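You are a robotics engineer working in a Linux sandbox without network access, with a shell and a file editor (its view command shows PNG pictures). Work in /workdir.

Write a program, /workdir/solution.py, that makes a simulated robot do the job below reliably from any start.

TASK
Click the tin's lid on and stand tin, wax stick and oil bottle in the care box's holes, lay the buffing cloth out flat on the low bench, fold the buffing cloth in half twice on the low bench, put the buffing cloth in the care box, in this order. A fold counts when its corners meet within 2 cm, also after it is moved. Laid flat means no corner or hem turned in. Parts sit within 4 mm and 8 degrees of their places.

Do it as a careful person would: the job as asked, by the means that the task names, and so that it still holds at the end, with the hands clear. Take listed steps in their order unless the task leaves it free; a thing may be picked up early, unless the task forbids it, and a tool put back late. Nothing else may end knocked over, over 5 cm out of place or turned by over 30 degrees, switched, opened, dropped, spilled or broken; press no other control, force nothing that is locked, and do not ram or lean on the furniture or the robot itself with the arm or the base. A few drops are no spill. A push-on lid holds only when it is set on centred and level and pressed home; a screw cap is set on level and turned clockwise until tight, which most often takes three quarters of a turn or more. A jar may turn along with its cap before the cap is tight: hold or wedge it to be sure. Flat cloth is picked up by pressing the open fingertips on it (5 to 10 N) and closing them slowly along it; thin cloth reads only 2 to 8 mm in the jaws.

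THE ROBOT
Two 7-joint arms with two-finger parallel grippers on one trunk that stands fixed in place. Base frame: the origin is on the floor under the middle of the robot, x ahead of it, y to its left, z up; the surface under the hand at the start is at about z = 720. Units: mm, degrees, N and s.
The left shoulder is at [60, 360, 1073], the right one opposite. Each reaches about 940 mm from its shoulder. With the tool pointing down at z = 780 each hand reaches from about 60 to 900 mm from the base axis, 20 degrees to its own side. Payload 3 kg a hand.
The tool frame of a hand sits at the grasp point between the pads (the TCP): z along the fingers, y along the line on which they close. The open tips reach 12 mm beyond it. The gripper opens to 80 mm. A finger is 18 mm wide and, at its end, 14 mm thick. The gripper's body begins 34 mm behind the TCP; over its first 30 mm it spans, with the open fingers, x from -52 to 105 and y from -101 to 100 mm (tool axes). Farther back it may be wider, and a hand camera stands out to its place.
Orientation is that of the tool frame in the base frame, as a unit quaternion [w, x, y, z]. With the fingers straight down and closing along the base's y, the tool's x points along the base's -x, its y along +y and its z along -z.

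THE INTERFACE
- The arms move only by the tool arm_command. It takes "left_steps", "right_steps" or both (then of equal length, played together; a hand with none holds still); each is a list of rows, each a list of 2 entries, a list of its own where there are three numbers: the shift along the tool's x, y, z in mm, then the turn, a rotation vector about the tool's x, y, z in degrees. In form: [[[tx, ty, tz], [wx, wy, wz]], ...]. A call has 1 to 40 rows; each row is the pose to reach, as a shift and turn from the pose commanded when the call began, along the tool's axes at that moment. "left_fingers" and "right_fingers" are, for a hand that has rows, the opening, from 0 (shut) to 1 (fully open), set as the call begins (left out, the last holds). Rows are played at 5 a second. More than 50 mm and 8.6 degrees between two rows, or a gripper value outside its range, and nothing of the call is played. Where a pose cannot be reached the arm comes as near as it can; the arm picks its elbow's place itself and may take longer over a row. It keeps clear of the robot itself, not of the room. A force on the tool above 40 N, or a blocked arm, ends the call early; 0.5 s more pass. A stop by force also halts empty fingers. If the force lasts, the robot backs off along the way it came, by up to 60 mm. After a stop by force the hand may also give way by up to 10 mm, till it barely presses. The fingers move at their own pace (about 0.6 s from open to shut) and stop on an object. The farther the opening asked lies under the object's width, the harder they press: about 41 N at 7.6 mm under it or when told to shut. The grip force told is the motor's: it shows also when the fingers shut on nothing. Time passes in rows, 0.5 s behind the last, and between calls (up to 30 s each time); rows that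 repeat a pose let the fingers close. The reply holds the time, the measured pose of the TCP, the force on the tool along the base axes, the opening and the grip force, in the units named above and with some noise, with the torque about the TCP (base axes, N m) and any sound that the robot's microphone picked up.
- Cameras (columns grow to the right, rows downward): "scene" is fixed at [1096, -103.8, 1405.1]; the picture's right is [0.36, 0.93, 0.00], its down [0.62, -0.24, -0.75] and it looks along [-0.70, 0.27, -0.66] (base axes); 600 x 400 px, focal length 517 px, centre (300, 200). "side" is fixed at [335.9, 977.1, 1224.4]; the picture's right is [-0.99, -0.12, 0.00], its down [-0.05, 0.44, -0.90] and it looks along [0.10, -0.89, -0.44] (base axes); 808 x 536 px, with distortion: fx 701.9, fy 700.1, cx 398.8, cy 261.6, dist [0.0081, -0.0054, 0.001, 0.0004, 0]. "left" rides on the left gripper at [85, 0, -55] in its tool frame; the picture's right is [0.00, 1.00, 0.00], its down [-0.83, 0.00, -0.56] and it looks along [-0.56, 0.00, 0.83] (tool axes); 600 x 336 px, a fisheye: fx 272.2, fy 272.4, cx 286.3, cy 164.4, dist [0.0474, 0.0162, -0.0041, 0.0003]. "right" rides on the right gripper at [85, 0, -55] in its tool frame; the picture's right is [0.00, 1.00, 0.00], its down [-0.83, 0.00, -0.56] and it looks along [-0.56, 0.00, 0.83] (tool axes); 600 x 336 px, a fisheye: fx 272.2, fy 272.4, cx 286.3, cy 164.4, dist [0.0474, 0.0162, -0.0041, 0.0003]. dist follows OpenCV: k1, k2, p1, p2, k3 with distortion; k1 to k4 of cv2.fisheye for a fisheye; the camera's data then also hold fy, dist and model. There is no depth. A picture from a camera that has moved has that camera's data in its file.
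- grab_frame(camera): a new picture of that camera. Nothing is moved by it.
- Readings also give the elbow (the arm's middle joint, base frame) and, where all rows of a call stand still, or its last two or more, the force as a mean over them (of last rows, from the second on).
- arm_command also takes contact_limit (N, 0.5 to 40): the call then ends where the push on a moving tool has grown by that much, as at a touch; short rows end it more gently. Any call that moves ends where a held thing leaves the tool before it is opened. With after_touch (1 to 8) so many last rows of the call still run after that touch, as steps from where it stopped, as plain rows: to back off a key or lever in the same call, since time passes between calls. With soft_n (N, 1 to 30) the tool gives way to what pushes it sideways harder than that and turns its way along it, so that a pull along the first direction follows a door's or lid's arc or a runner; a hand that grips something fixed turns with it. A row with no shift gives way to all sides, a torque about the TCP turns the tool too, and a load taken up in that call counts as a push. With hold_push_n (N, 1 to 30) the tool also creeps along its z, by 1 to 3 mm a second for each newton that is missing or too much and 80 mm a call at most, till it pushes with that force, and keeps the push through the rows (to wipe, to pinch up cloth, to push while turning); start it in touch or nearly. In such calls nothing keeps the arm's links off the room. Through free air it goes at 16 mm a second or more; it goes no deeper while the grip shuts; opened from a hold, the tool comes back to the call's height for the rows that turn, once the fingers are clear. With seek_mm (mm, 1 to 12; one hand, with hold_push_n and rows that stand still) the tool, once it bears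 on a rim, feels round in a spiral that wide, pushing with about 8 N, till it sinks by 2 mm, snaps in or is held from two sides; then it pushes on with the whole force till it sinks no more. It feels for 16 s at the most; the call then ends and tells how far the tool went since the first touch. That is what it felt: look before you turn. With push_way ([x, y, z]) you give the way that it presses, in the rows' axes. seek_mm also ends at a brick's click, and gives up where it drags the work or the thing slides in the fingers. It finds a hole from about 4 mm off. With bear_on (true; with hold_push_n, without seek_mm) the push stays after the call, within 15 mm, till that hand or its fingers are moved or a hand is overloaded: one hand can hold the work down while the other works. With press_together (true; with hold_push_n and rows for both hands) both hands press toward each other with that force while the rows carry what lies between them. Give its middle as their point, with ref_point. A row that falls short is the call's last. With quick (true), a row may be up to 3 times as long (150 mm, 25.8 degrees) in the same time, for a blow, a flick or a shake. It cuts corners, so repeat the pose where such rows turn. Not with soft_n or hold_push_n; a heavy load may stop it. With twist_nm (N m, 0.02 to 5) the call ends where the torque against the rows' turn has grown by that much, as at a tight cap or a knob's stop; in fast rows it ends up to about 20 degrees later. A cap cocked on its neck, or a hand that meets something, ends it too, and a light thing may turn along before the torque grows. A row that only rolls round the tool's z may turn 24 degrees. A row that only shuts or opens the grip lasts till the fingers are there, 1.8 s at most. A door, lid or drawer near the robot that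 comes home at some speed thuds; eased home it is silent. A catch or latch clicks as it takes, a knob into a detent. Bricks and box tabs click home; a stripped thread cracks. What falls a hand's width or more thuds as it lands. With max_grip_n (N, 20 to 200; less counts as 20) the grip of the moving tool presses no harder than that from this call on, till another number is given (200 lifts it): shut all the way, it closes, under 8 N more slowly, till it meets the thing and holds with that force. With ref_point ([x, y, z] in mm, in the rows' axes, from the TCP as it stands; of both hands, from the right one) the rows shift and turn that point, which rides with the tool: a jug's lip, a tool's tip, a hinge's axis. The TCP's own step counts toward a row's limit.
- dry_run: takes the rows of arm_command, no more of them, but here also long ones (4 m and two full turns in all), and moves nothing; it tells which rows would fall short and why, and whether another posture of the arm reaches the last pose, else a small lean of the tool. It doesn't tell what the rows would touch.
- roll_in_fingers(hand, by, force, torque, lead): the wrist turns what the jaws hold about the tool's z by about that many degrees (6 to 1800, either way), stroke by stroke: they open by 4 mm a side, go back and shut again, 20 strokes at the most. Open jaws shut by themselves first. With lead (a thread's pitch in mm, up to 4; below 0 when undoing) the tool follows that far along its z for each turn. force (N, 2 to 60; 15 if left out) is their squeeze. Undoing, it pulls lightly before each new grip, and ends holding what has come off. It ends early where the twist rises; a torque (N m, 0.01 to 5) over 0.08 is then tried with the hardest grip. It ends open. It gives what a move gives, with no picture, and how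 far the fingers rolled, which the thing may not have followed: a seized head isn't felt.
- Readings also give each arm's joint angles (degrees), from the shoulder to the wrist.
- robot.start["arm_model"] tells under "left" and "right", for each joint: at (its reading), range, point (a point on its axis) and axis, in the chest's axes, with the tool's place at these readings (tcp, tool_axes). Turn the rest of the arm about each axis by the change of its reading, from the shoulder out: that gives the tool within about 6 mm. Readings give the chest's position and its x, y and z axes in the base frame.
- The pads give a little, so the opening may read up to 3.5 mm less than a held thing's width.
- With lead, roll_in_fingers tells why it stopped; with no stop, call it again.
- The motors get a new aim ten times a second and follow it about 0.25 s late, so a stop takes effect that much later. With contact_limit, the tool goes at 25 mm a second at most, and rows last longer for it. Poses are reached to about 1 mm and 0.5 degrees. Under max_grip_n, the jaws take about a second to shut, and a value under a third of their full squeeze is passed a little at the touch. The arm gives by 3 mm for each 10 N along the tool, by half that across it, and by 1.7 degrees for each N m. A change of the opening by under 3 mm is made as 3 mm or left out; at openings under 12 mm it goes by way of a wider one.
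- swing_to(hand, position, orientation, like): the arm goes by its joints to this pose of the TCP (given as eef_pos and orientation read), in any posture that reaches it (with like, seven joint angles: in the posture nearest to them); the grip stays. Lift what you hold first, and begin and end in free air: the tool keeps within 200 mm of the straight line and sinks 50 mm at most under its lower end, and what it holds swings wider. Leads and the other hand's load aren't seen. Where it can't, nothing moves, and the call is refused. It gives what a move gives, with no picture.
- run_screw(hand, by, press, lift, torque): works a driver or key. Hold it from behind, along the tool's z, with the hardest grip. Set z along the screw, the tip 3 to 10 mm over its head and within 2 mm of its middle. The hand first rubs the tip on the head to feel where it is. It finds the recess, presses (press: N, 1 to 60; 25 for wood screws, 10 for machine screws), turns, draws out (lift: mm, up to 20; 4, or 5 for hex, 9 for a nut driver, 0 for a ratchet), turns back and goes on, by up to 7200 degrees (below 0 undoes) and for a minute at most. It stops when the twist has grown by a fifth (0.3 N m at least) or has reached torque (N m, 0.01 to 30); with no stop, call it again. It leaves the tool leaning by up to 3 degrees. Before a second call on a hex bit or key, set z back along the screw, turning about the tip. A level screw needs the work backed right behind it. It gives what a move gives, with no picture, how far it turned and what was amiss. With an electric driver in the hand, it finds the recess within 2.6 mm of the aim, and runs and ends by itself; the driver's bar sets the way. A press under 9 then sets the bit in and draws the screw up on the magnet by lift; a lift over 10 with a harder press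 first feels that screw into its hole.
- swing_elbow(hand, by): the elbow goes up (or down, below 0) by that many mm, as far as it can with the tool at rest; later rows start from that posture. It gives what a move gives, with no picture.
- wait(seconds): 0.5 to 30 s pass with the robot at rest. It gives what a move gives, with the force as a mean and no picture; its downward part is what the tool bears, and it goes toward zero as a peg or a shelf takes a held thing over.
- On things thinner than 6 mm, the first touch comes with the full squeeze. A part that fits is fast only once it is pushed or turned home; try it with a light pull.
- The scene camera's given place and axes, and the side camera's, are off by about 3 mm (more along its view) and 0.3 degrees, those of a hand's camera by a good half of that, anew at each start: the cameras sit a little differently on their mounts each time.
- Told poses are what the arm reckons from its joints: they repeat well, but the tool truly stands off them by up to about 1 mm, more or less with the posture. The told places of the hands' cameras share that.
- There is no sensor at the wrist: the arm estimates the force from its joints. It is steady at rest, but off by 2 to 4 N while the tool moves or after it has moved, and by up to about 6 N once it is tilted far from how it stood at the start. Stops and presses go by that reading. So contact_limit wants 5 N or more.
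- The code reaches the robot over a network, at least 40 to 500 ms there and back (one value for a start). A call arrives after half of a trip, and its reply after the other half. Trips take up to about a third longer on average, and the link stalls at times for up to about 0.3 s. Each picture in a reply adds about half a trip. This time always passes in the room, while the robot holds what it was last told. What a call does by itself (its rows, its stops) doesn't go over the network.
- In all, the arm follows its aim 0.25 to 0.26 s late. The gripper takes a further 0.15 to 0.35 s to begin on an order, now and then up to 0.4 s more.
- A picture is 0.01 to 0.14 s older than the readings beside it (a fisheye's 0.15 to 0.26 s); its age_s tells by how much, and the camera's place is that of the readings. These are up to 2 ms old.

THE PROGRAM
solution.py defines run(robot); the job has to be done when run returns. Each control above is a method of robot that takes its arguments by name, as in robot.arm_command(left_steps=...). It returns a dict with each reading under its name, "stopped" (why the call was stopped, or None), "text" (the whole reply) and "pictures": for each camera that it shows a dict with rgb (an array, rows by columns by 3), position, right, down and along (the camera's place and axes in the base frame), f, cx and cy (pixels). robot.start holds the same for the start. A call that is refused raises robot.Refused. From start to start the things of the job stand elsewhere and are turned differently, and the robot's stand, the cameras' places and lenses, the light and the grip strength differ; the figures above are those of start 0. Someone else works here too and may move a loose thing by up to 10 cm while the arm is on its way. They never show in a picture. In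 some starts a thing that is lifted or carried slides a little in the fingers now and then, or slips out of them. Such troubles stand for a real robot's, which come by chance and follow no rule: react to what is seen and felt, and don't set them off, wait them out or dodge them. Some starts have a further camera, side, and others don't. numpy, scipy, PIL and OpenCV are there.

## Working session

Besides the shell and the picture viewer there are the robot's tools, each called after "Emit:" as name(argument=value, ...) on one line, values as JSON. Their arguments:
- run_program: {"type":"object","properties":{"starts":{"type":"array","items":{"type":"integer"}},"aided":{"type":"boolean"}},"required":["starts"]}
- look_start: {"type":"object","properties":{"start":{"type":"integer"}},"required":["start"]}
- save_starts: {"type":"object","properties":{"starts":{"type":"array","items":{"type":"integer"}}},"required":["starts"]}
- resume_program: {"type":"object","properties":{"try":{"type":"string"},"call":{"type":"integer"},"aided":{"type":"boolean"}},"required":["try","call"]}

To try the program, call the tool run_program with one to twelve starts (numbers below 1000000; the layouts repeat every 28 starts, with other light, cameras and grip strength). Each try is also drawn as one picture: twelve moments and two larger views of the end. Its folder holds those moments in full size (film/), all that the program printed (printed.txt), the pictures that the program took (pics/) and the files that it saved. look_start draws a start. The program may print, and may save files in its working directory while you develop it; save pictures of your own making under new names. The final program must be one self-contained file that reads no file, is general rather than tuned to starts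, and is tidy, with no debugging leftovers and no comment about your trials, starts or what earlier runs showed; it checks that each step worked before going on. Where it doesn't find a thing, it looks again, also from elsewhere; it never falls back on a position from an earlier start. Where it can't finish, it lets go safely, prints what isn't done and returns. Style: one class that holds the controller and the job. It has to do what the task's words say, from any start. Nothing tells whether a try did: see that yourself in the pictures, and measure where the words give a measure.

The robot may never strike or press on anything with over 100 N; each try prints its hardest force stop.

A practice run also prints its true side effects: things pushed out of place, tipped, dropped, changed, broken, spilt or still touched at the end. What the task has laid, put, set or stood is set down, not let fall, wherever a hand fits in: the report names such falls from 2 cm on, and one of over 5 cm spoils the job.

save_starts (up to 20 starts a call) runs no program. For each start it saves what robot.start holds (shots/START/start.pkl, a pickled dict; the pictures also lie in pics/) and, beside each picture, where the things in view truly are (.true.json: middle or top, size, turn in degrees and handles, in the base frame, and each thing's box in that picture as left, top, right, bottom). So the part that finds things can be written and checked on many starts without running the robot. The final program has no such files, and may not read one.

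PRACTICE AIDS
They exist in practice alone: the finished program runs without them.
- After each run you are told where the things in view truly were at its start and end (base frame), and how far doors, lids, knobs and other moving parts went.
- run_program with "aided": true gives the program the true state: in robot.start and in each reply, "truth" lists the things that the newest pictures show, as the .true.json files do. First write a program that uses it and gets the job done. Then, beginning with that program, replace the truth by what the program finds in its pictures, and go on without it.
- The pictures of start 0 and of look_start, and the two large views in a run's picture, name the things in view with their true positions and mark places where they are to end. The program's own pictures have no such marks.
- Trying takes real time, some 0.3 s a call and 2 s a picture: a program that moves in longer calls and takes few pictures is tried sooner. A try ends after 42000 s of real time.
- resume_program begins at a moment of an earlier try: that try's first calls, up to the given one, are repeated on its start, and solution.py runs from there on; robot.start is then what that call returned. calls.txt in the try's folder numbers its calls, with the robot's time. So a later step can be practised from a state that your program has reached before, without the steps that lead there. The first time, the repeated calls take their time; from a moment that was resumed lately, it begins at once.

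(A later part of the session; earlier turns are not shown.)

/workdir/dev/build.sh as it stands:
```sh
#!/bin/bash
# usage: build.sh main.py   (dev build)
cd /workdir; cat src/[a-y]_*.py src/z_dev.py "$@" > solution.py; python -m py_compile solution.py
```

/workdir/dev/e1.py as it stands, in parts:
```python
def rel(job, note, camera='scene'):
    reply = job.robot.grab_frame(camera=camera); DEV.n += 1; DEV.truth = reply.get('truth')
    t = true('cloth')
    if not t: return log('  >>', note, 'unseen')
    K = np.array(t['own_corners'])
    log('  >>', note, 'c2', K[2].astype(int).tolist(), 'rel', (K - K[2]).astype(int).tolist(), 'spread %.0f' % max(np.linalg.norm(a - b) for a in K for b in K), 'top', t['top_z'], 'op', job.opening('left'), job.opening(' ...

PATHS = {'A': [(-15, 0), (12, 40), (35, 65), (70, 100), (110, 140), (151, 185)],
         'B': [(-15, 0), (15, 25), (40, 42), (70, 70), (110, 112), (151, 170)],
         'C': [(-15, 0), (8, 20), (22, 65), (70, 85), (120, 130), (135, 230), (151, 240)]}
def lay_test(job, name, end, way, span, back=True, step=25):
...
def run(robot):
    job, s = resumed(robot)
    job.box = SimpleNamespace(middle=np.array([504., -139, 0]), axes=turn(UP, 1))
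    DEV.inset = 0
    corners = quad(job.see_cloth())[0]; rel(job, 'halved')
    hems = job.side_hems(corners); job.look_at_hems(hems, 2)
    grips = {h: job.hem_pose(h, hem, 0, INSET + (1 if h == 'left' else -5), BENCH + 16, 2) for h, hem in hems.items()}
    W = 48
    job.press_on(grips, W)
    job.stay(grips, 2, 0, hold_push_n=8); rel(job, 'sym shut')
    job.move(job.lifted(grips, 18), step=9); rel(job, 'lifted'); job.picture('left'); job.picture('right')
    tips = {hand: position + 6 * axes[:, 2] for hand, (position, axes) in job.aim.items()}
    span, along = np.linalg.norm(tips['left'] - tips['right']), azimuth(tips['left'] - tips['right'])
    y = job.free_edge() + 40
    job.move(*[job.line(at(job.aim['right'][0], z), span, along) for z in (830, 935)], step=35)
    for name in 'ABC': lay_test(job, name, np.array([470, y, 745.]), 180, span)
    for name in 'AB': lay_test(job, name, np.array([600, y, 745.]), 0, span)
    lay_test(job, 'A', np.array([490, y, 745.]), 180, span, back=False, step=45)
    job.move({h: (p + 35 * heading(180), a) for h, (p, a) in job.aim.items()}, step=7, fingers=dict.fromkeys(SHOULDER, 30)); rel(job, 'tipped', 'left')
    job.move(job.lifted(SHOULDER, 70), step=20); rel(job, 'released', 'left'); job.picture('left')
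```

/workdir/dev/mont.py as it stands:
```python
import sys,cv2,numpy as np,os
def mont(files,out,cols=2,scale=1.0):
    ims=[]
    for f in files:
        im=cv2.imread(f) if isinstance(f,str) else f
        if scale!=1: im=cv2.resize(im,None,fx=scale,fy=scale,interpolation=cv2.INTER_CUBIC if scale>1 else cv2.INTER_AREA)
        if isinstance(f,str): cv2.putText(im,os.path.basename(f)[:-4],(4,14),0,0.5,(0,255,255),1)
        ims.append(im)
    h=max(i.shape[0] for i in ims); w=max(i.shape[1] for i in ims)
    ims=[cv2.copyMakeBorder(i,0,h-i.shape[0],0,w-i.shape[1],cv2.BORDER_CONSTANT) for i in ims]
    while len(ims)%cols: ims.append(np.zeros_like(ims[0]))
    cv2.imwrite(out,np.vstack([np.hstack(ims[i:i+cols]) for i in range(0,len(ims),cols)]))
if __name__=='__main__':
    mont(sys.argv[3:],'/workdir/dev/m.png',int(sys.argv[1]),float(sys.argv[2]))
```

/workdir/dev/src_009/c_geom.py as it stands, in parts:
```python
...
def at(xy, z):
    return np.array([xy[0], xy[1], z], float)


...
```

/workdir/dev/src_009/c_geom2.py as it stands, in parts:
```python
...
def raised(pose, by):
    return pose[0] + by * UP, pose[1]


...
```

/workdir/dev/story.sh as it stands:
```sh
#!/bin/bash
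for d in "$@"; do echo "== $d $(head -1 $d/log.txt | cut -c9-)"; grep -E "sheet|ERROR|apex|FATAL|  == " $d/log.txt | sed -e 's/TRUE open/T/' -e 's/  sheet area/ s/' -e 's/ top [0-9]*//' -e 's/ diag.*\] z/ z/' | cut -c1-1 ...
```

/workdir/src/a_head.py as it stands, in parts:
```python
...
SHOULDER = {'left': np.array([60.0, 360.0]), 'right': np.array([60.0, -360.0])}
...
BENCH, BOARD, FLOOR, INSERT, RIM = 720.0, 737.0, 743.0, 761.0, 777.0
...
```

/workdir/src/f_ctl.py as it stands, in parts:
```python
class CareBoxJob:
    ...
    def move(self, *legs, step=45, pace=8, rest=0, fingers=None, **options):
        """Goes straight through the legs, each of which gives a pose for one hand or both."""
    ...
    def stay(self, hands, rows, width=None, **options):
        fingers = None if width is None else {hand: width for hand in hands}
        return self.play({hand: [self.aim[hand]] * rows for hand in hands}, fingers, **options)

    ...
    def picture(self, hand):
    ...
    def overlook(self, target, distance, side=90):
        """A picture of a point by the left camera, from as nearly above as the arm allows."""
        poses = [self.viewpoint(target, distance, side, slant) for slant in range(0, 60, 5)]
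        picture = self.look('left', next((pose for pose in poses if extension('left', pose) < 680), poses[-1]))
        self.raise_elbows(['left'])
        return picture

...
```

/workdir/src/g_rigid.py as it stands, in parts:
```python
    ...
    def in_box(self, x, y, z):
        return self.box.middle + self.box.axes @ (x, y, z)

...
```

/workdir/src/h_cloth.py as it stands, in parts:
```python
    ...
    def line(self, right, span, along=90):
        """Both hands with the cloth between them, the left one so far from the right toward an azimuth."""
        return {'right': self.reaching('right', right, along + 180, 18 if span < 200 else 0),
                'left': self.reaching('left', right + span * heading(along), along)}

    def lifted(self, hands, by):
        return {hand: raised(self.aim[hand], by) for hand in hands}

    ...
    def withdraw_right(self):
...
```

View /workdir/dev/m.png

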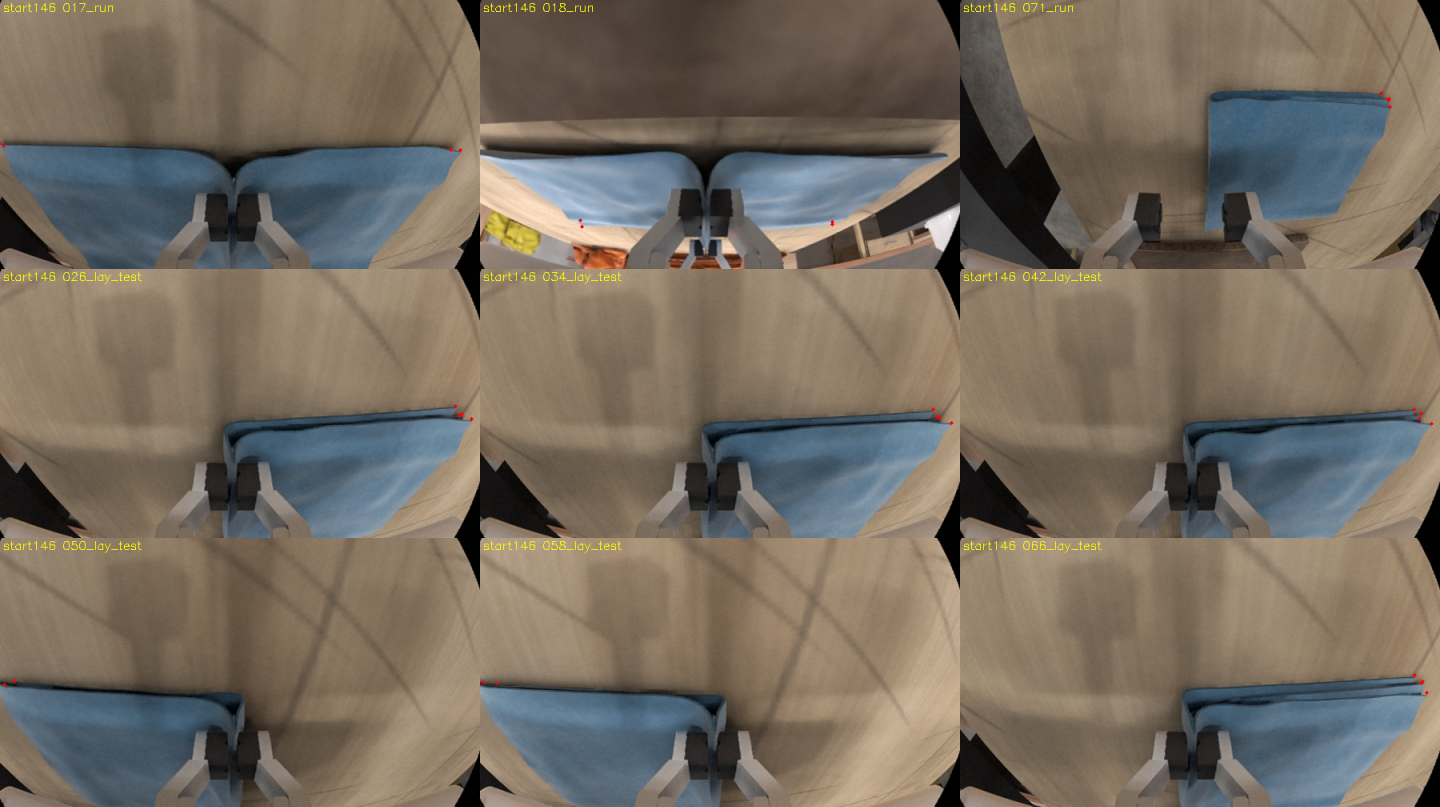

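```bash
cd /workdir
python - <<'EOF'
s=open('dev/e1.py').read()
a=s.index("    for name in 'ABC'")
s=s[:a]+'''    lay_test(job, 'C', np.array([470, y, 745.]), 180, span, back=False)
    held = dict(job.aim)
    job.stay(SHOULDER, 2, 24); rel(job, 'opened')
    job.move(job.lifted(SHOULDER, 70), step=20, rest=5); rel(job, 'released', 'left'); job.picture('left'); job.picture('right')
    job.move({h: raised(p, -6) for h, p in held.items()}, step=20, rest=1); rel(job, 'down'); job.picture('left')
    job.stay(SHOULDER, 2, 0); rel(job, 'reclamped'); job.picture('left'); job.picture('right')
    end = job.in_box(-76, -41 - span / 2, FLOOR + 25)
    job.move(*[job.line(at(job.aim['right'][0] + (x, 0, 0), z), span) for x, z in ((30, 830), (50, 1020))], job.line(at(end + (90, 0, 0), 1020), span), step=35)
    PATHS['D'] = [(-15, 0), (8, 18), (24, 55), (70, 85), (120, 130), (140, 160), (151, 165)]
    lay_test(job, 'D', end, 180, span, back=False)
    job.stay(SHOULDER, 2, 22); rel(job, 'opened')
    job.move(job.lifted(SHOULDER, 70), step=20, rest=5); rel(job, 'released', 'left'); job.picture('left')
    job.withdraw_right()
    job.overlook(job.in_box(20, -40, FLOOR), 250, 180)
'''
s=s.replace("    W = 48","    grips = {h: (p + (2, 0, 0), a) for h, (p, a) in grips.items()}\n    W = 48")
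s=s.replace("rel(job, 'lifted'); job.picture('left'); job.picture('right')","rel(job, 'lifted')")
open('dev/e1.py','w').write(s)
EOF
cat dev/known.py dev/e1.py > dev/main.py; dev/build.sh dev/main.py
```

```text
(no output)
```

Emit:
resume_program(try="015_start146", call=205, aided=true)

```text
start 146: the program crashed; ended at 500 s after 53 calls; force stops 0; side effects: none; picture: runs/020_start146/film.png
truly, at the start (base frame, mm): polish tin middle [396.0, 135.0, 754.0], turned 100.0 degrees; wax stick middle [545.0, 88.0, 768.0], turned -82.0 degrees; oil bottle middle [600.0, 88.0, 783.0], turned -90.0 degrees; polish lid middle [488.0, 88.0, 743.0], turned -90.0 degrees; buffing cloth middle [485.0, 311.0, 738.0], its own corners [[448.0, 430.0, 721.0], [479.0, 294.0, 721.0], [560.0, 192.0, 721.0], [391.0, 324.0, 721.0]], 25% lying open; low bench top [633.0, 290.0, 720.0], turned -90.0 degrees; care box top [500.0, -169.0, 743.0], turned -90.0 degrees; care box middle [500.0, -130.0, 757.0], turned -90.0 degrees; care kit board middle [500.0, -80.0, 735.0], turned -90.0 degrees
truly, at the end (base frame, mm): polish tin middle [437.0, -26.0, 760.0], turned -25.0 degrees; wax stick middle [512.0, -22.0, 774.0], turned -89.0 degrees; oil bottle middle [572.0, -21.0, 789.0], turned -89.0 degrees; polish lid middle [437.0, -26.0, 775.0], turned -107.0 degrees; buffing cloth middle [542.0, 271.0, 724.0], its own corners [[619.0, 358.0, 721.0], [627.0, 350.0, 723.0], [631.0, 351.0, 725.0], [614.0, 367.0, 728.0]], 27% lying open; low bench top [633.0, 290.0, 720.0], turned -90.0 degrees; care box top [505.0, -178.0, 743.0], turned -89.0 degrees; care box middle [504.0, -139.0, 757.0], turned -89.0 degrees; care kit board middle [503.0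, -89.0, 735.0], turned -89.0 degrees
truly, parts that move: first castor wheel turns from 0 (shut) to 360 (open) degrees: -0 at the start, -0 to -0 on the way, -0 at the end; first castor fork turns from 0 (shut) to 360 (open) degrees: 0 at the start, 0 to 0 on the way, 0 at the end
Traceback (most recent call last):
  File "solution.py", line 1480, in run
    job.overlook(job.in_box(20, -40, FLOOR), 250, 180)
    ~~~~~~~~~~~~^^^^^^^^^^^^^^^^^^^^^^^^^^^^^^^^^^^^^^
  File "solution.py", line 591, in overlook
    picture = self.look('left', next((pose for pose in poses if extension('left', pose) < 680), poses[-1]))
  File "solution.py", line 585, in look
    self.move({hand: pose}, rest=2, fingers=None if self.load else {hand: 80})
    ~~~~~~~~~^^^^^^^^^^^^^^^^^^^^^^^^^^^^^^^^^^^^^^^^^^^^^^^^^^^^^^^^^^^^^^^^^
  File "solution.py", line 533, in move
    return self.play({hand: path[1:] + path[-1:] * rest for hand, path in paths.items()}, fingers, **options)
           ~~~~~~~~~^^^^^^^^^^^^^^^^^^^^^^^^^^^^^^^^^^^^^^^^^^^^^^^^^^^^^^^^^^^^^^^^^^^^^^^^^^^^^^^^^^^^^^^^^
  File "solution.py", line 522, in play
    raise RuntimeError(stopped or 'an arm fell short')
RuntimeError: an arm fell short
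```

```bash
cd /workdir; d=$(ls -d runs/020*); grep -E ">>|ERROR" $d/log.txt | cut -c1-170; python dev/show.py raw 3 0.8 $(ls $d/*.pkl | tail -9)
```

```text
  >> halved c2 [700, 336, 721] rel [[-355, 5, 2], [-353, 1, 0], [0, 0, 0], [1, 9, 7]] spread 356 top 734.0 op 80.1 29.6
  >> sym shut c2 [685, 340, 721] rel [[-319, 4, 2], [-317, 1, 0], [0, 0, 0], [-13, 8, 4]] spread 319 top 744.0 op 4.4 3.6
  >> lifted c2 [685, 340, 721] rel [[-318, 5, 2], [-317, 1, 0], [0, 0, 0], [-12, 9, 4]] spread 318 top 754.0 op 4.4 3.6
  >> C180 hang c2 [712, 348, 733] rel [[-13, 7, 1], [-12, 1, 0], [0, 0, 0], [13, 13, 18]] spread 33 top 912.0 op 4.4 3.6
  >> C early c2 [700, 353, 721] rel [[-14, 5, 0], [-5, -2, 0], [0, 0, 0], [-12, 15, 8]] spread 21 top 876.0 op 4.4 3.6
  >> C laid c2 [630, 352, 725] rel [[-13, 6, -4], [-4, -2, -2], [0, 0, 0], [-20, 17, 0]] spread 26 top 748.0 op 4.4 3.6
  >> opened c2 [630, 352, 725] rel [[-13, 6, -4], [-4, -2, -2], [0, 0, 0], [-19, 17, 0]] spread 25 top 743.0 op 24.4 23.7
  >> released c2 [630, 352, 725] rel [[-13, 6, -4], [-4, -2, -2], [0, 0, 0], [-19, 17, 0]] spread 25 top 742.0 op 24.4 23.7
  >> down c2 [631, 352, 725] rel [[-13, 6, -4], [-4, -2, -2], [0, 0, 0], [-18, 17, 2]] spread 25 top 744.0 op 23.7 23.7
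  >> reclamped c2 [631, 351, 725] rel [[-12, 7, -4], [-3, -1, -2], [0, 0, 0], [-17, 16, 3]] spread 24 top 744.0 op 0.0 0.0
  >> D180 hang c2 [631, 351, 725] rel [[-12, 7, -4], [-4, -1, -2], [0, 0, 0], [-17, 16, 3]] spread 24 top 743.0 op 0.0 0.0
  >> D early c2 [631, 351, 725] rel [[-12, 7, -4], [-4, -1, -2], [0, 0, 0], [-17, 16, 3]] spread 24 top 743.0 op 0.0 0.0
  >> D laid c2 [631, 351, 725] rel [[-12, 7, -4], [-4, -1, -2], [0, 0, 0], [-17, 16, 3]] spread 24 top 743.0 op 0.0 0.0
  >> opened c2 [631, 351, 725] rel [[-12, 7, -4], [-4, -1, -2], [0, 0, 0], [-17, 16, 3]] spread 24 top 743.0 op 22.1 22.1
  >> released c2 [631, 351, 725] rel [[-12, 7, -4], [-4, -1, -2], [0, 0, 0], [-17, 16, 3]] spread 24 top 743.0 op 22.1 22.1
```

View /workdir/dev/m.png

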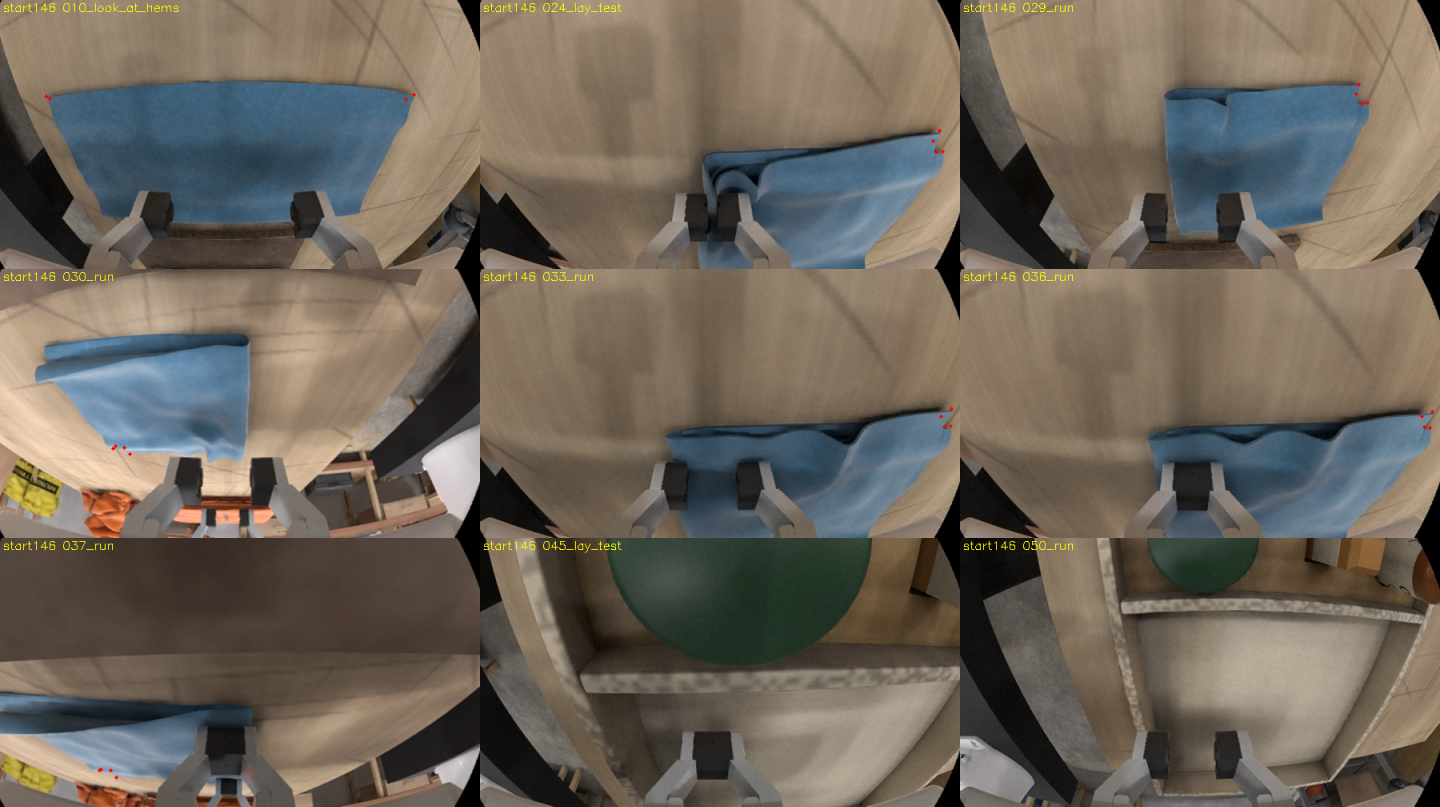

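```bash
cd /workdir; dev/story.sh runs/015_start* | grep -v "halved\|quartered\|boxed" | cut -c1-118
```

```text
== runs/015_start140 {'shake': 0, 'w2': 40, 'inset': 0, 'w3': 40, 'margin': 8}
 s 0.21 [195. 152. 246.  74.] stray 38 [] T 0.22 sides [123, 105, 175, 110] z [1, 1, 1, 1]
ERROR the cloth was missed
 s 0.22 [193. 166. 241.  81.] stray 33 ['miss'] T 0.23 sides [136, 103, 178, 126] z [1, 1, 1, 1]
ERROR an arm fell short
 s 0.19 [ 99. 163. 166. 135.] stray 24 [] T 0.18 sides [16, 17, 117, 116] z [1, 1, 4, 1]
    apex [558. 413. 722.] from held 258 length 310
 s 0.58 [290. 237. 329. 254.] stray 37 ['out'] T 0.58 sides [254, 217, 331, 262] z [1, 1, 6, 9]
ERROR stopped in row 1 (left hand): the force on the tool passed its limit at 40 N (the readings are from after the st
 s 0.25 [ 56. 311.  78. 323.] stray 34 [] T 0.25 sides [64, 287, 88, 231] z [8, 11, 1, 1]
    apex [499. 356. 722.] from held 174 length 214
ERROR no neighbouring corner came out
 s 0.29 [ 20. 338. 152. 333.] stray 38 [] T 0.29 sides [48, 139, 322, 278] z [14, 1, 1, 2]
    apex [467. 292. 722.] from held 107 length 276
ERROR no neighbouring corner came out
 s 0.43 [ 40. 358.  63. 404.] stray 99 [] T 0.42 sides [198, 243, 124, 167] z [14, 2, 31, 10]
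FATAL time
== runs/015_start142 {'shake': 1, 'w2': 40, 'inset': -5, 'w3': 40, 'margin': 8}
 s 0.17 [174. 189.  86. 152.] stray 33 [] T 0.18 sides [144, 109, 199, 95] z [1, 1, 54, 1]
ERROR the cloth was missed
 s 0.18 [159. 191. 116. 146.] stray 35 ['miss'] T 0.19 sides [145, 106, 195, 101] z [1, 1, 1, 1]
    apex [596. 471. 722.] from held 272 length 424
 s 0.51 [359. 212. 279. 122.] stray 52 ['out'] T 0.51 sides [334, 153, 307, 65] z [17, 5, 13, 1]
    apex [417. 405. 722.] from held 94 length 300
ERROR no neighbouring corner came out
 s 0.31 [ 77. 290. 150. 234.] stray 61 [] T 0.30 sides [245, 37, 109, 164] z [14, 15, 3, 28]
    apex [524. 501. 722.] from held 238 length 390
 s 0.58 [339. 185. 356. 202.] stray 20 ['out'] T 0.58 sides [338, 134, 346, 134] z [7, 9, 1, 1]
 s 0.95 [346. 334. 344. 322.] stray 8 ['in'] T 0.95 sides [347, 326, 351, 341] z [1, 1, 1, 1]
FATAL time
== runs/015_start143 {'shake': 0, 'w2': 56, 'inset': 8, 'w3': 40, 'margin': 8}
ERROR the lid has been moved
 s 0.27 [246.  64. 274. 118.] stray 54 [] T 0.27 sides [136, 118, 187, 102] z [15, 1, 1, 1]
    apex [558. 486. 722.] from held 285 length 331
 s 0.67 [346. 241. 348. 216.] stray 13 ['out'] T 0.68 sides [188, 346, 226, 351] z [1, 15, 7, 8]
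 s 0.95 [346. 328. 340. 334.] stray 8 ['in'] T 0.94 sides [340, 346, 332, 352] z [1, 1, 1, 5]
 s 1.00 [354. 346. 342. 348.] stray 5 ['smooth'] T 0.99 sides [353, 348, 353, 355] z [1, 1, 1, 5]
  == flat
FATAL        ~~~~~~~~~^^^^^^^^^^^^^^^^^^^^^^^^^^^^^^^^^^^^^^^^^^^^^^^^^^^^^^^^^^^^^^^^^^^^^^^^^^^^^^^^^^^^^^^^^
== runs/015_start145 {'shake': 1, 'w2': 56, 'inset': 0, 'w3': 40, 'margin': 8}
 s 0.19 [193.  59. 230. 159.] stray 30 [] T 0.19 sides [141, 100, 189, 143] z [1, 1, 3, 1]
    apex [601. 295. 722.] from held 223 length 235
ERROR no neighbouring corner came out
 s 0.25 [ 20. 346. 116. 325.] stray 46 [] T 0.26 sides [47, 322, 335, 148] z [1, 1, 12, 5]
    apex [651. 319. 722.] from held 274 length 307
 s 0.67 [341. 232. 342. 220.] stray 13 ['out'] T 0.67 sides [187, 340, 234, 345] z [5, 1, 1, 6]
 s 0.92 [340. 334. 346. 322.] stray 17 ['in'] T 0.91 sides [323, 332, 342, 354] z [1, 1, 1, 1]
 s 1.00 [344. 350. 348. 338.] stray 7 ['smooth'] T 1.00 sides [345, 340, 354, 354] z [1, 1, 1, 1]
  == flat
FATAL ^^^^^^^^^^^^
== runs/015_start146 {'shake': 0, 'w2': 40, 'inset': -5, 'w3': 44, 'margin': -4}
 s 0.24 [276.  49. 266.  96.] stray 75 [] T 0.25 sides [139, 130, 214, 120] z [1, 1, 1, 1]
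    apex [587. 420. 722.] from held 294 length 319
 s 0.66 [345. 230. 349. 230.] stray 10 ['out'] T 0.66 sides [204, 350, 238, 350] z [1, 12, 3, 5]
 s 0.97 [348. 334. 346. 336.] stray 7 ['in'] T 0.96 sides [340, 349, 340, 354] z [1, 2, 3, 2]
 s 1.01 [352. 350. 348. 352.] stray 4 ['smooth'] T 1.00 sides [356, 351, 353, 356] z [1, 2, 3, 3]
  == flat
FATAL ^^^^^^^^^^^^
 s 0.27 [170. 179. 173. 171.] stray 26 [] T 0.27 sides [28, 4, 10, 26] z [24, 24, 25, 32]
FATAL time
== runs/015_start148 {'shake': 1, 'w2': 40, 'inset': 8, 'w3': 44, 'margin': -4}
 s 0.16 [224.  65. 223.  55.] stray 81 [] T 0.17 sides [124, 118, 200, 116] z [1, 1, 2, 1]
    apex [566. 435. 722.] from held 277 length 319
 s 0.73 [348. 234. 356. 243.] stray 23 ['out'] T 0.72 sides [249, 333, 241, 354] z [1, 19, 34, 1]
 s 0.92 [360. 312. 344. 318.] stray 7 ['in'] T 0.90 sides [310, 350, 307, 352] z [1, 1, 1, 1]
 s 0.20 [101. 276.  50. 265.] stray 55 ['smooth'] T 0.50 sides [347, 323, 295, 264] z [28, 1, 76, 258]
ERROR the cloth was missed
 s 0.29 [ 48. 351. 126. 318.] stray 65 [] T 0.30 sides [44, 94, 275, 252] z [4, 1, 6, 1]
    apex [384. 359. 722.] from held 94 length 257
ERROR no neighbouring corner came out
 s 0.36 [102. 353. 158. 269.] stray 38 [] T 0.37 sides [292, 280, 116, 36] z [15, 1, 30, 9]
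    apex [418. 453. 722.] from held 193 length 303
ERROR stopped in row 11 (left hand): the held thing left the tool; the commanded pose is now the measured one
 s 0.37 [175. 373.  37. 291.] stray 42 [] T 0.37 sides [220, 130, 224, 145] z [1, 1, 7, 6]
FATAL time
== runs/015_start149 {'shake': 0, 'w2': 56, 'inset': 0, 'w3': 44, 'margin': -4}
 s 0.26 [196. 171. 254.  99.] stray 47 [] T 0.26 sides [147, 112, 177, 127] z [1, 1, 1, 1]
    apex [492. 447. 722.] from held 215 length 321
ERROR an arm fell short
FATAL ^^^^^^^^^^^^
== runs/015_start151 {'shake': 1, 'w2': 56, 'inset': -5, 'w3': 44, 'margin': -4}
 s 0.18 [238.  62. 251.  78.] stray 81 [] T 0.19 sides [118, 134, 209, 110] z [9, 1, 1, 7]
    apex [544. 421. 722.] from held 273 length 303
 s 0.68 [352. 222. 358. 230.] stray 10 ['out'] T 0.67 sides [231, 347, 231, 353] z [1, 11, 3, 3]
 s 0.96 [342. 338. 352. 332.] stray 19 ['in'] T 0.94 sides [337, 354, 342, 345] z [1, 1, 1, 3]
 s 1.03 [354. 350. 352. 352.] stray 5 ['smooth'] T 1.00 sides [355, 355, 353, 356] z [1, 1, 1, 3]
  == flat
FATAL ^^^^^^^^^^^^
FATAL ^^^^^^^^^^^^
== runs/015_start152 {'shake': 0, 'w2': 40, 'inset': 8, 'w3': 30, 'margin': 8}
 s 0.14 [221.  58. 230.  66.] stray 74 [] T 0.16 sides [123, 126, 149, 126] z [1, 1, 1, 11]
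    apex [659. 281. 722.] from held 255 length 354
 s 0.69 [332. 212. 334. 252.] stray 29 ['out'] T 0.69 sides [329, 256, 309, 185] z [5, 11, 1, 3]
    apex [645. 255. 722.] from held 229 length 371
 s 0.56 [321. 260. 319. 176.] stray 72 ['out'] T 0.57 sides [326, 247, 330, 169] z [3, 18, 4, 11]
ERROR an arm fell short
FATAL ^^^^^^^^^^^^
== runs/015_start157 {'shake': 1, 'w2': 40, 'inset': 0, 'w3': 30, 'margin': 8}
 s 0.27 [206. 143. 293. 114.] stray 42 [] T 0.27 sides [121, 171, 277, 76] z [1, 1, 1, 1]
    apex [519. 208. 722.] from held 104 length 312
ERROR no neighbouring corner came out
 s 0.32 [120. 306. 176. 220.] stray 59 [] T 0.33 sides [291, 191, 137, 153] z [3, 1, 2, 2]
    apex [592. 297. 722.] from held 218 length 306
 s 0.60 [243. 259. 300. 285.] stray 27 ['out'] T 0.60 sides [287, 241, 292, 209] z [5, 1, 2, 1]
ERROR an arm fell short
FATAL ^^^^^^^^^^^^
== runs/015_start160 {'shake': 0, 'w2': 56, 'inset': -5, 'w3': 30, 'margin': 8}
 s 0.19 [186.  81. 202. 139.] stray 45 [] T 0.19 sides [142, 113, 168, 122] z [7, 1, 46, 1]
ERROR an arm fell short
 s 0.25 [ 65. 208. 216. 171.] stray 24 [] T 0.25 sides [110, 134, 99, 151] z [1, 1, 3, 17]
    apex [564. 472. 722.] from held 279 length 368
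 s 0.64 [334. 232. 363. 206.] stray 13 ['out'] T 0.64 sides [336, 215, 344, 205] z [2, 1, 7, 20]
    apex [566. 404. 722.] from held 237 length 336
 s 0.39 [324. 224. 300.  61.] stray 50 ['out'] T 0.40 sides [209, 115, 325, 203] z [1, 1, 2, 2]
FATAL time
== runs/015_start162 {'shake': 1, 'w2': 56, 'inset': 8, 'w3': 30, 'margin': 8}
ERROR stopped in row 6 (left hand): the held thing left the tool; the commanded pose is now the measured one
 s 0.29 [300.  28. 307. 120.] stray 92 [] T 0.29 sides [154, 172, 209, 175] z [3, 1, 1, 2]
ERROR the cloth has slipped out
 s 0.19 [134. 144. 146. 164.] stray 40 [] T 0.20 sides [117, 76, 145, 157] z [1, 1, 1, 2]
    apex [628. 204. 722.] from held 189 length 359
 s 0.78 [319. 256. 334. 304.] stray 33 ['out'] T 0.76 sides [235, 320, 248, 310] z [3, 16, 4, 1]
    apex [670. 268. 722.] from held 257 length 377
 s 0.69 [355. 242. 352. 202.] stray 30 ['out'] T 0.67 sides [214, 300, 229, 332] z [1, 17, 1, 2]
    apex [490. 220. 722.] from held 100 length 378
ERROR no neighbouring corner came out
 s 0.27 [  6. 397. 105. 372.] stray 47 [] T 0.28 sides [42, 319, 298, 30] z [1, 8, 43, 1]
FATAL time
```

```bash
cd /workdir; for s in 149 152 157 160 140 143; do echo == $s; grep -n -m1 -B7 -E "ERROR an arm|FATAL   " runs/015_start$s/log.txt | grep -E "#[0-9]+ [lr] |tip" | tail -4 | sed -e 's/ rt=[0-9]*//' -e 's/ F \[[^]]*\]//' | cut -c1-250; done; grep -n "def choose" -A22 src/g_rigid.py; grep -n "def terrain" -A14 src/d_see.py
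```

```text
== 149
198-  #150 l t=298.8 n=2 hold_p at [467. 461. 734.] err [-0.4 -0.1  0.2] 0.2 op 2.7 J [3, 28, -9, 146, 37, 7, -188]  
199-  #151 l t=299.8 n=2  at [466. 460. 748.] err [-0.5 -0.9 -3. ] 0.2 op 2.7 J [6, 26, -12, 147, 35, 9, -186]  
200-  #152 l t=302.6 n=13  at [461. 512. 920.] err [  10.6 -100.6 -161.6] 37.3 op 2.7 J [82, 25, -100, 148, 38, 42, -175]  {'right hand out of reach, approached as far as the arm can': 'row 6 (row 6: the arm would meet the other arm; short by 26.0 mm
201-  #152 r t=302.6 n=13  at [347. 328. 907.] err [-102.9    0.9 -174.7] 7.7 op 1.2 J [85, 47, -24, 77, 21, 58, -33]  {'right hand out of reach, approached as far as the arm can': 'row 6 (row 6: the arm would meet the other arm; short by 26.0 mm and
== 152
306-  #224 r t=407.1 n=9  at [ 433.  120. 1023.] err [ 0.5  0.1 -0.5] 0.1 op 80.1 J [144, -70, -94, 129, -118, 26, 50]  
309-    tip [492. 273. 972.] miss 3.3
310-  #226 r t=409.3 n=10  at [468. 161. 992.] err [ -24.2 -115.5    6.3] 5.8 op 80.1 J [153, -99, -97, 108, -164, 4, 64]  {'right hand out of reach, approached as far as the arm can': 'row 6 (row 6: joint 2, 5 at its end (1 is at the shoulder); shor
== 157
289-  #207 r t=375.1 n=9  at [ 412.  124. 1023.] err [-0.2 -1.6 -0.6] 0.2 op 80.0 J [144, -70, -93, 131, -120, 28, 54]  
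292-    tip [ 458.  196. 1002.] miss 2.1
293-  #209 r t=377.2 n=10  at [ 437.   92. 1017.] err [ -21.6 -107.     2.3] 3.3 op 80.0 J [140, -99, -97, 123, -164, 4, 63]  {'right hand out of reach, approached as far as the arm can': 'row 6 (row 6: joint 2, 5 at its end (1 is at the shoulder); s
== 160
232-  #211 r t=350.2 n=3  at [ 460.  421. 1002.] err [-0.5  0.4  0. ] 0.2 op 0.0 J [85, 56, -35, 73, 159, 44, -134]  
233-  #212 r t=351.6 n=3  at [ 436.  295. 1003.] err [-0.   1.6 -0.5] 0.3 op 80.1 J [91, 36, -39, 109, 156, 60, -144]  
234-  #213 r t=354.1 n=9  at [ 475.  244. 1030.] err [0.9 1.4 0.3] 0.1 op 80.1 J [91, 32, -48, 103, 98, 52, -107]  
237-  #215 r t=357.9 n=15  at [ 346.  290. 1030.] err [12.5 -3.5  0.5] 4.7 op 80.1 J [119, 38, -49, 108, 85, -4, -47]  {'right hand out of reach, approached as far as the arm can': 'row 13 (row 13: the arm would meet the other arm; short by 13.0 mm a
== 140
177-  #137 r t=243.5 n=9  at [ 377.  198. 1093.] err [ 0.3 -0.1  0.4] 0.1 op 80.1 J [32, 9, 17, 126, -63, -18, 47]  
180-    tip [ 435.  358. 1032.] miss 11.0
181-  #139 r t=245.9 n=10  at [ 395.  222. 1072.] err [ -40.2 -138.7   26.9] 19.8 op 80.1 J [-1, 35, 63, 130, -10, -32, -25]  {'right hand out of reach, approached as far as the arm can': 'row 3 (row 3: joint 6 at its end (1 is at the shoulder); shor
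== 143
480-  #339 r t=645.6 n=9  at [ 430. -127. 1020.] err [-0.5 -0.9 -0.3] 0.5 op 40.0 J [-23, -26, 54, 143, 26, 56, -68]  
481-  #339 l t=645.6 n=9  at [444. 175. 889.] err [-0.4  0.5 -0.6] 0.1 op 39.6 J [-71, 7, 94, 151, -14, 31, -55]  
482-  #340 r t=647.9 n=1 swing at [ 517.  -71. 1001.] err [0.8 0.4 0.7] 0.0 op 40.0 J [10, 4, 22, 125, -2, 51, -46]  
483-  #341 l t=652.9 n=18  at [517.  11. 894.] err [-41.8  81.8  -5.4] 36.0 op 79.6 J [-29, 69, 79, 104, -51, 81, 34] stopped in row 12 (left hand): the force on the tool passed its limit at 56 N (the readings are from after the stop) (hand on the ot
95:    def choose(self, hand, name, poses, width, ground, before=(), enough=8):
96-        """Of some poses, the first that is clear enough of all else and in reach; failing that, the clearest."""
97-        gaps = [min(hand_gap(pose, width, self.obstacles(name, pose, ground)), enough) for pose in poses]
98-        order = [k for k in np.argsort(np.negative(gaps), kind='stable') if gaps[k] > 0.5 and at_ease(hand, poses[k])]
99-        for k in order[:10]:
100-            if self.can_follow(hand, [*before, raised(poses[k], 100), poses[k]]):
101-                log('   chose', k, 'gap %.1f' % gaps[k], 'side %.0f' % twist(hand, *poses[k])[1])  #D
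102-                return poses[k]
103-        return None
104-
105-    # ---------------------------------------------------------------- picking and placing
106-
107-    def grip_poses(self, name, lean=0):
108-        """Ways to take a thing: from above if it stands, else across it with the hand leaning toward its top."""
109-        thing = self.things[name]
110-        axis = thing.axes[:, 2]
111-        if tilt(thing) < 1:
112-            point = thing.middle + (GRIP_HEIGHT[name] - height(name) / 2) * UP
113-            sides = np.arange(45, 300, 15.0) if name != 'stick' else azimuth(thing.axes[:, 0]) + np.arange(0, 360, 90)
114-            return [(point, tool(side)) for side in sorted(sides, key=lambda side: abs(wrap(side - 165)))]
115-        point = thing.middle + axis * (height(name) / 2 - (12 if squat(name) else 18))
116-        point[2] = max(point[2], outside(name, thing)[:, 2].min() + 14.5 + 9 * np.sin(np.radians(lean)))
117-        return [(point, tool(azimuth(axis) + flip, lean, azimuth(-axis))) for flip in (0, 180)]
89:def terrain(box, points):
90-    """Height of the bench, the board or the box under these points."""
91-    x, y = np.moveaxis((points - box.middle) @ box.axes, -1, 0)[:2]
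92-    z = np.where((abs(x) < 135) & (abs(y - 50) < 220), BOARD, BENCH)
93-    z = np.where((abs(x) < 120) & (abs(y) < 157.5), RIM, z)
94-    z = np.where((abs(x) < 112) & (abs(y + 37) < 112.5), FLOOR, z)
95-    z = np.where((abs(x) < 112) & (abs(y - 116) < 33.5), INSERT, z)
96-    for hole_x, hole_y, half in HOLES.values():
97-        z = np.where(np.hypot(x - hole_x, y - hole_y) < half + 5, FLOOR, z)
98-    return z
99-
100-
101-def squat(name):
102-    return height(name) < 2 * radius(name)
103-
```

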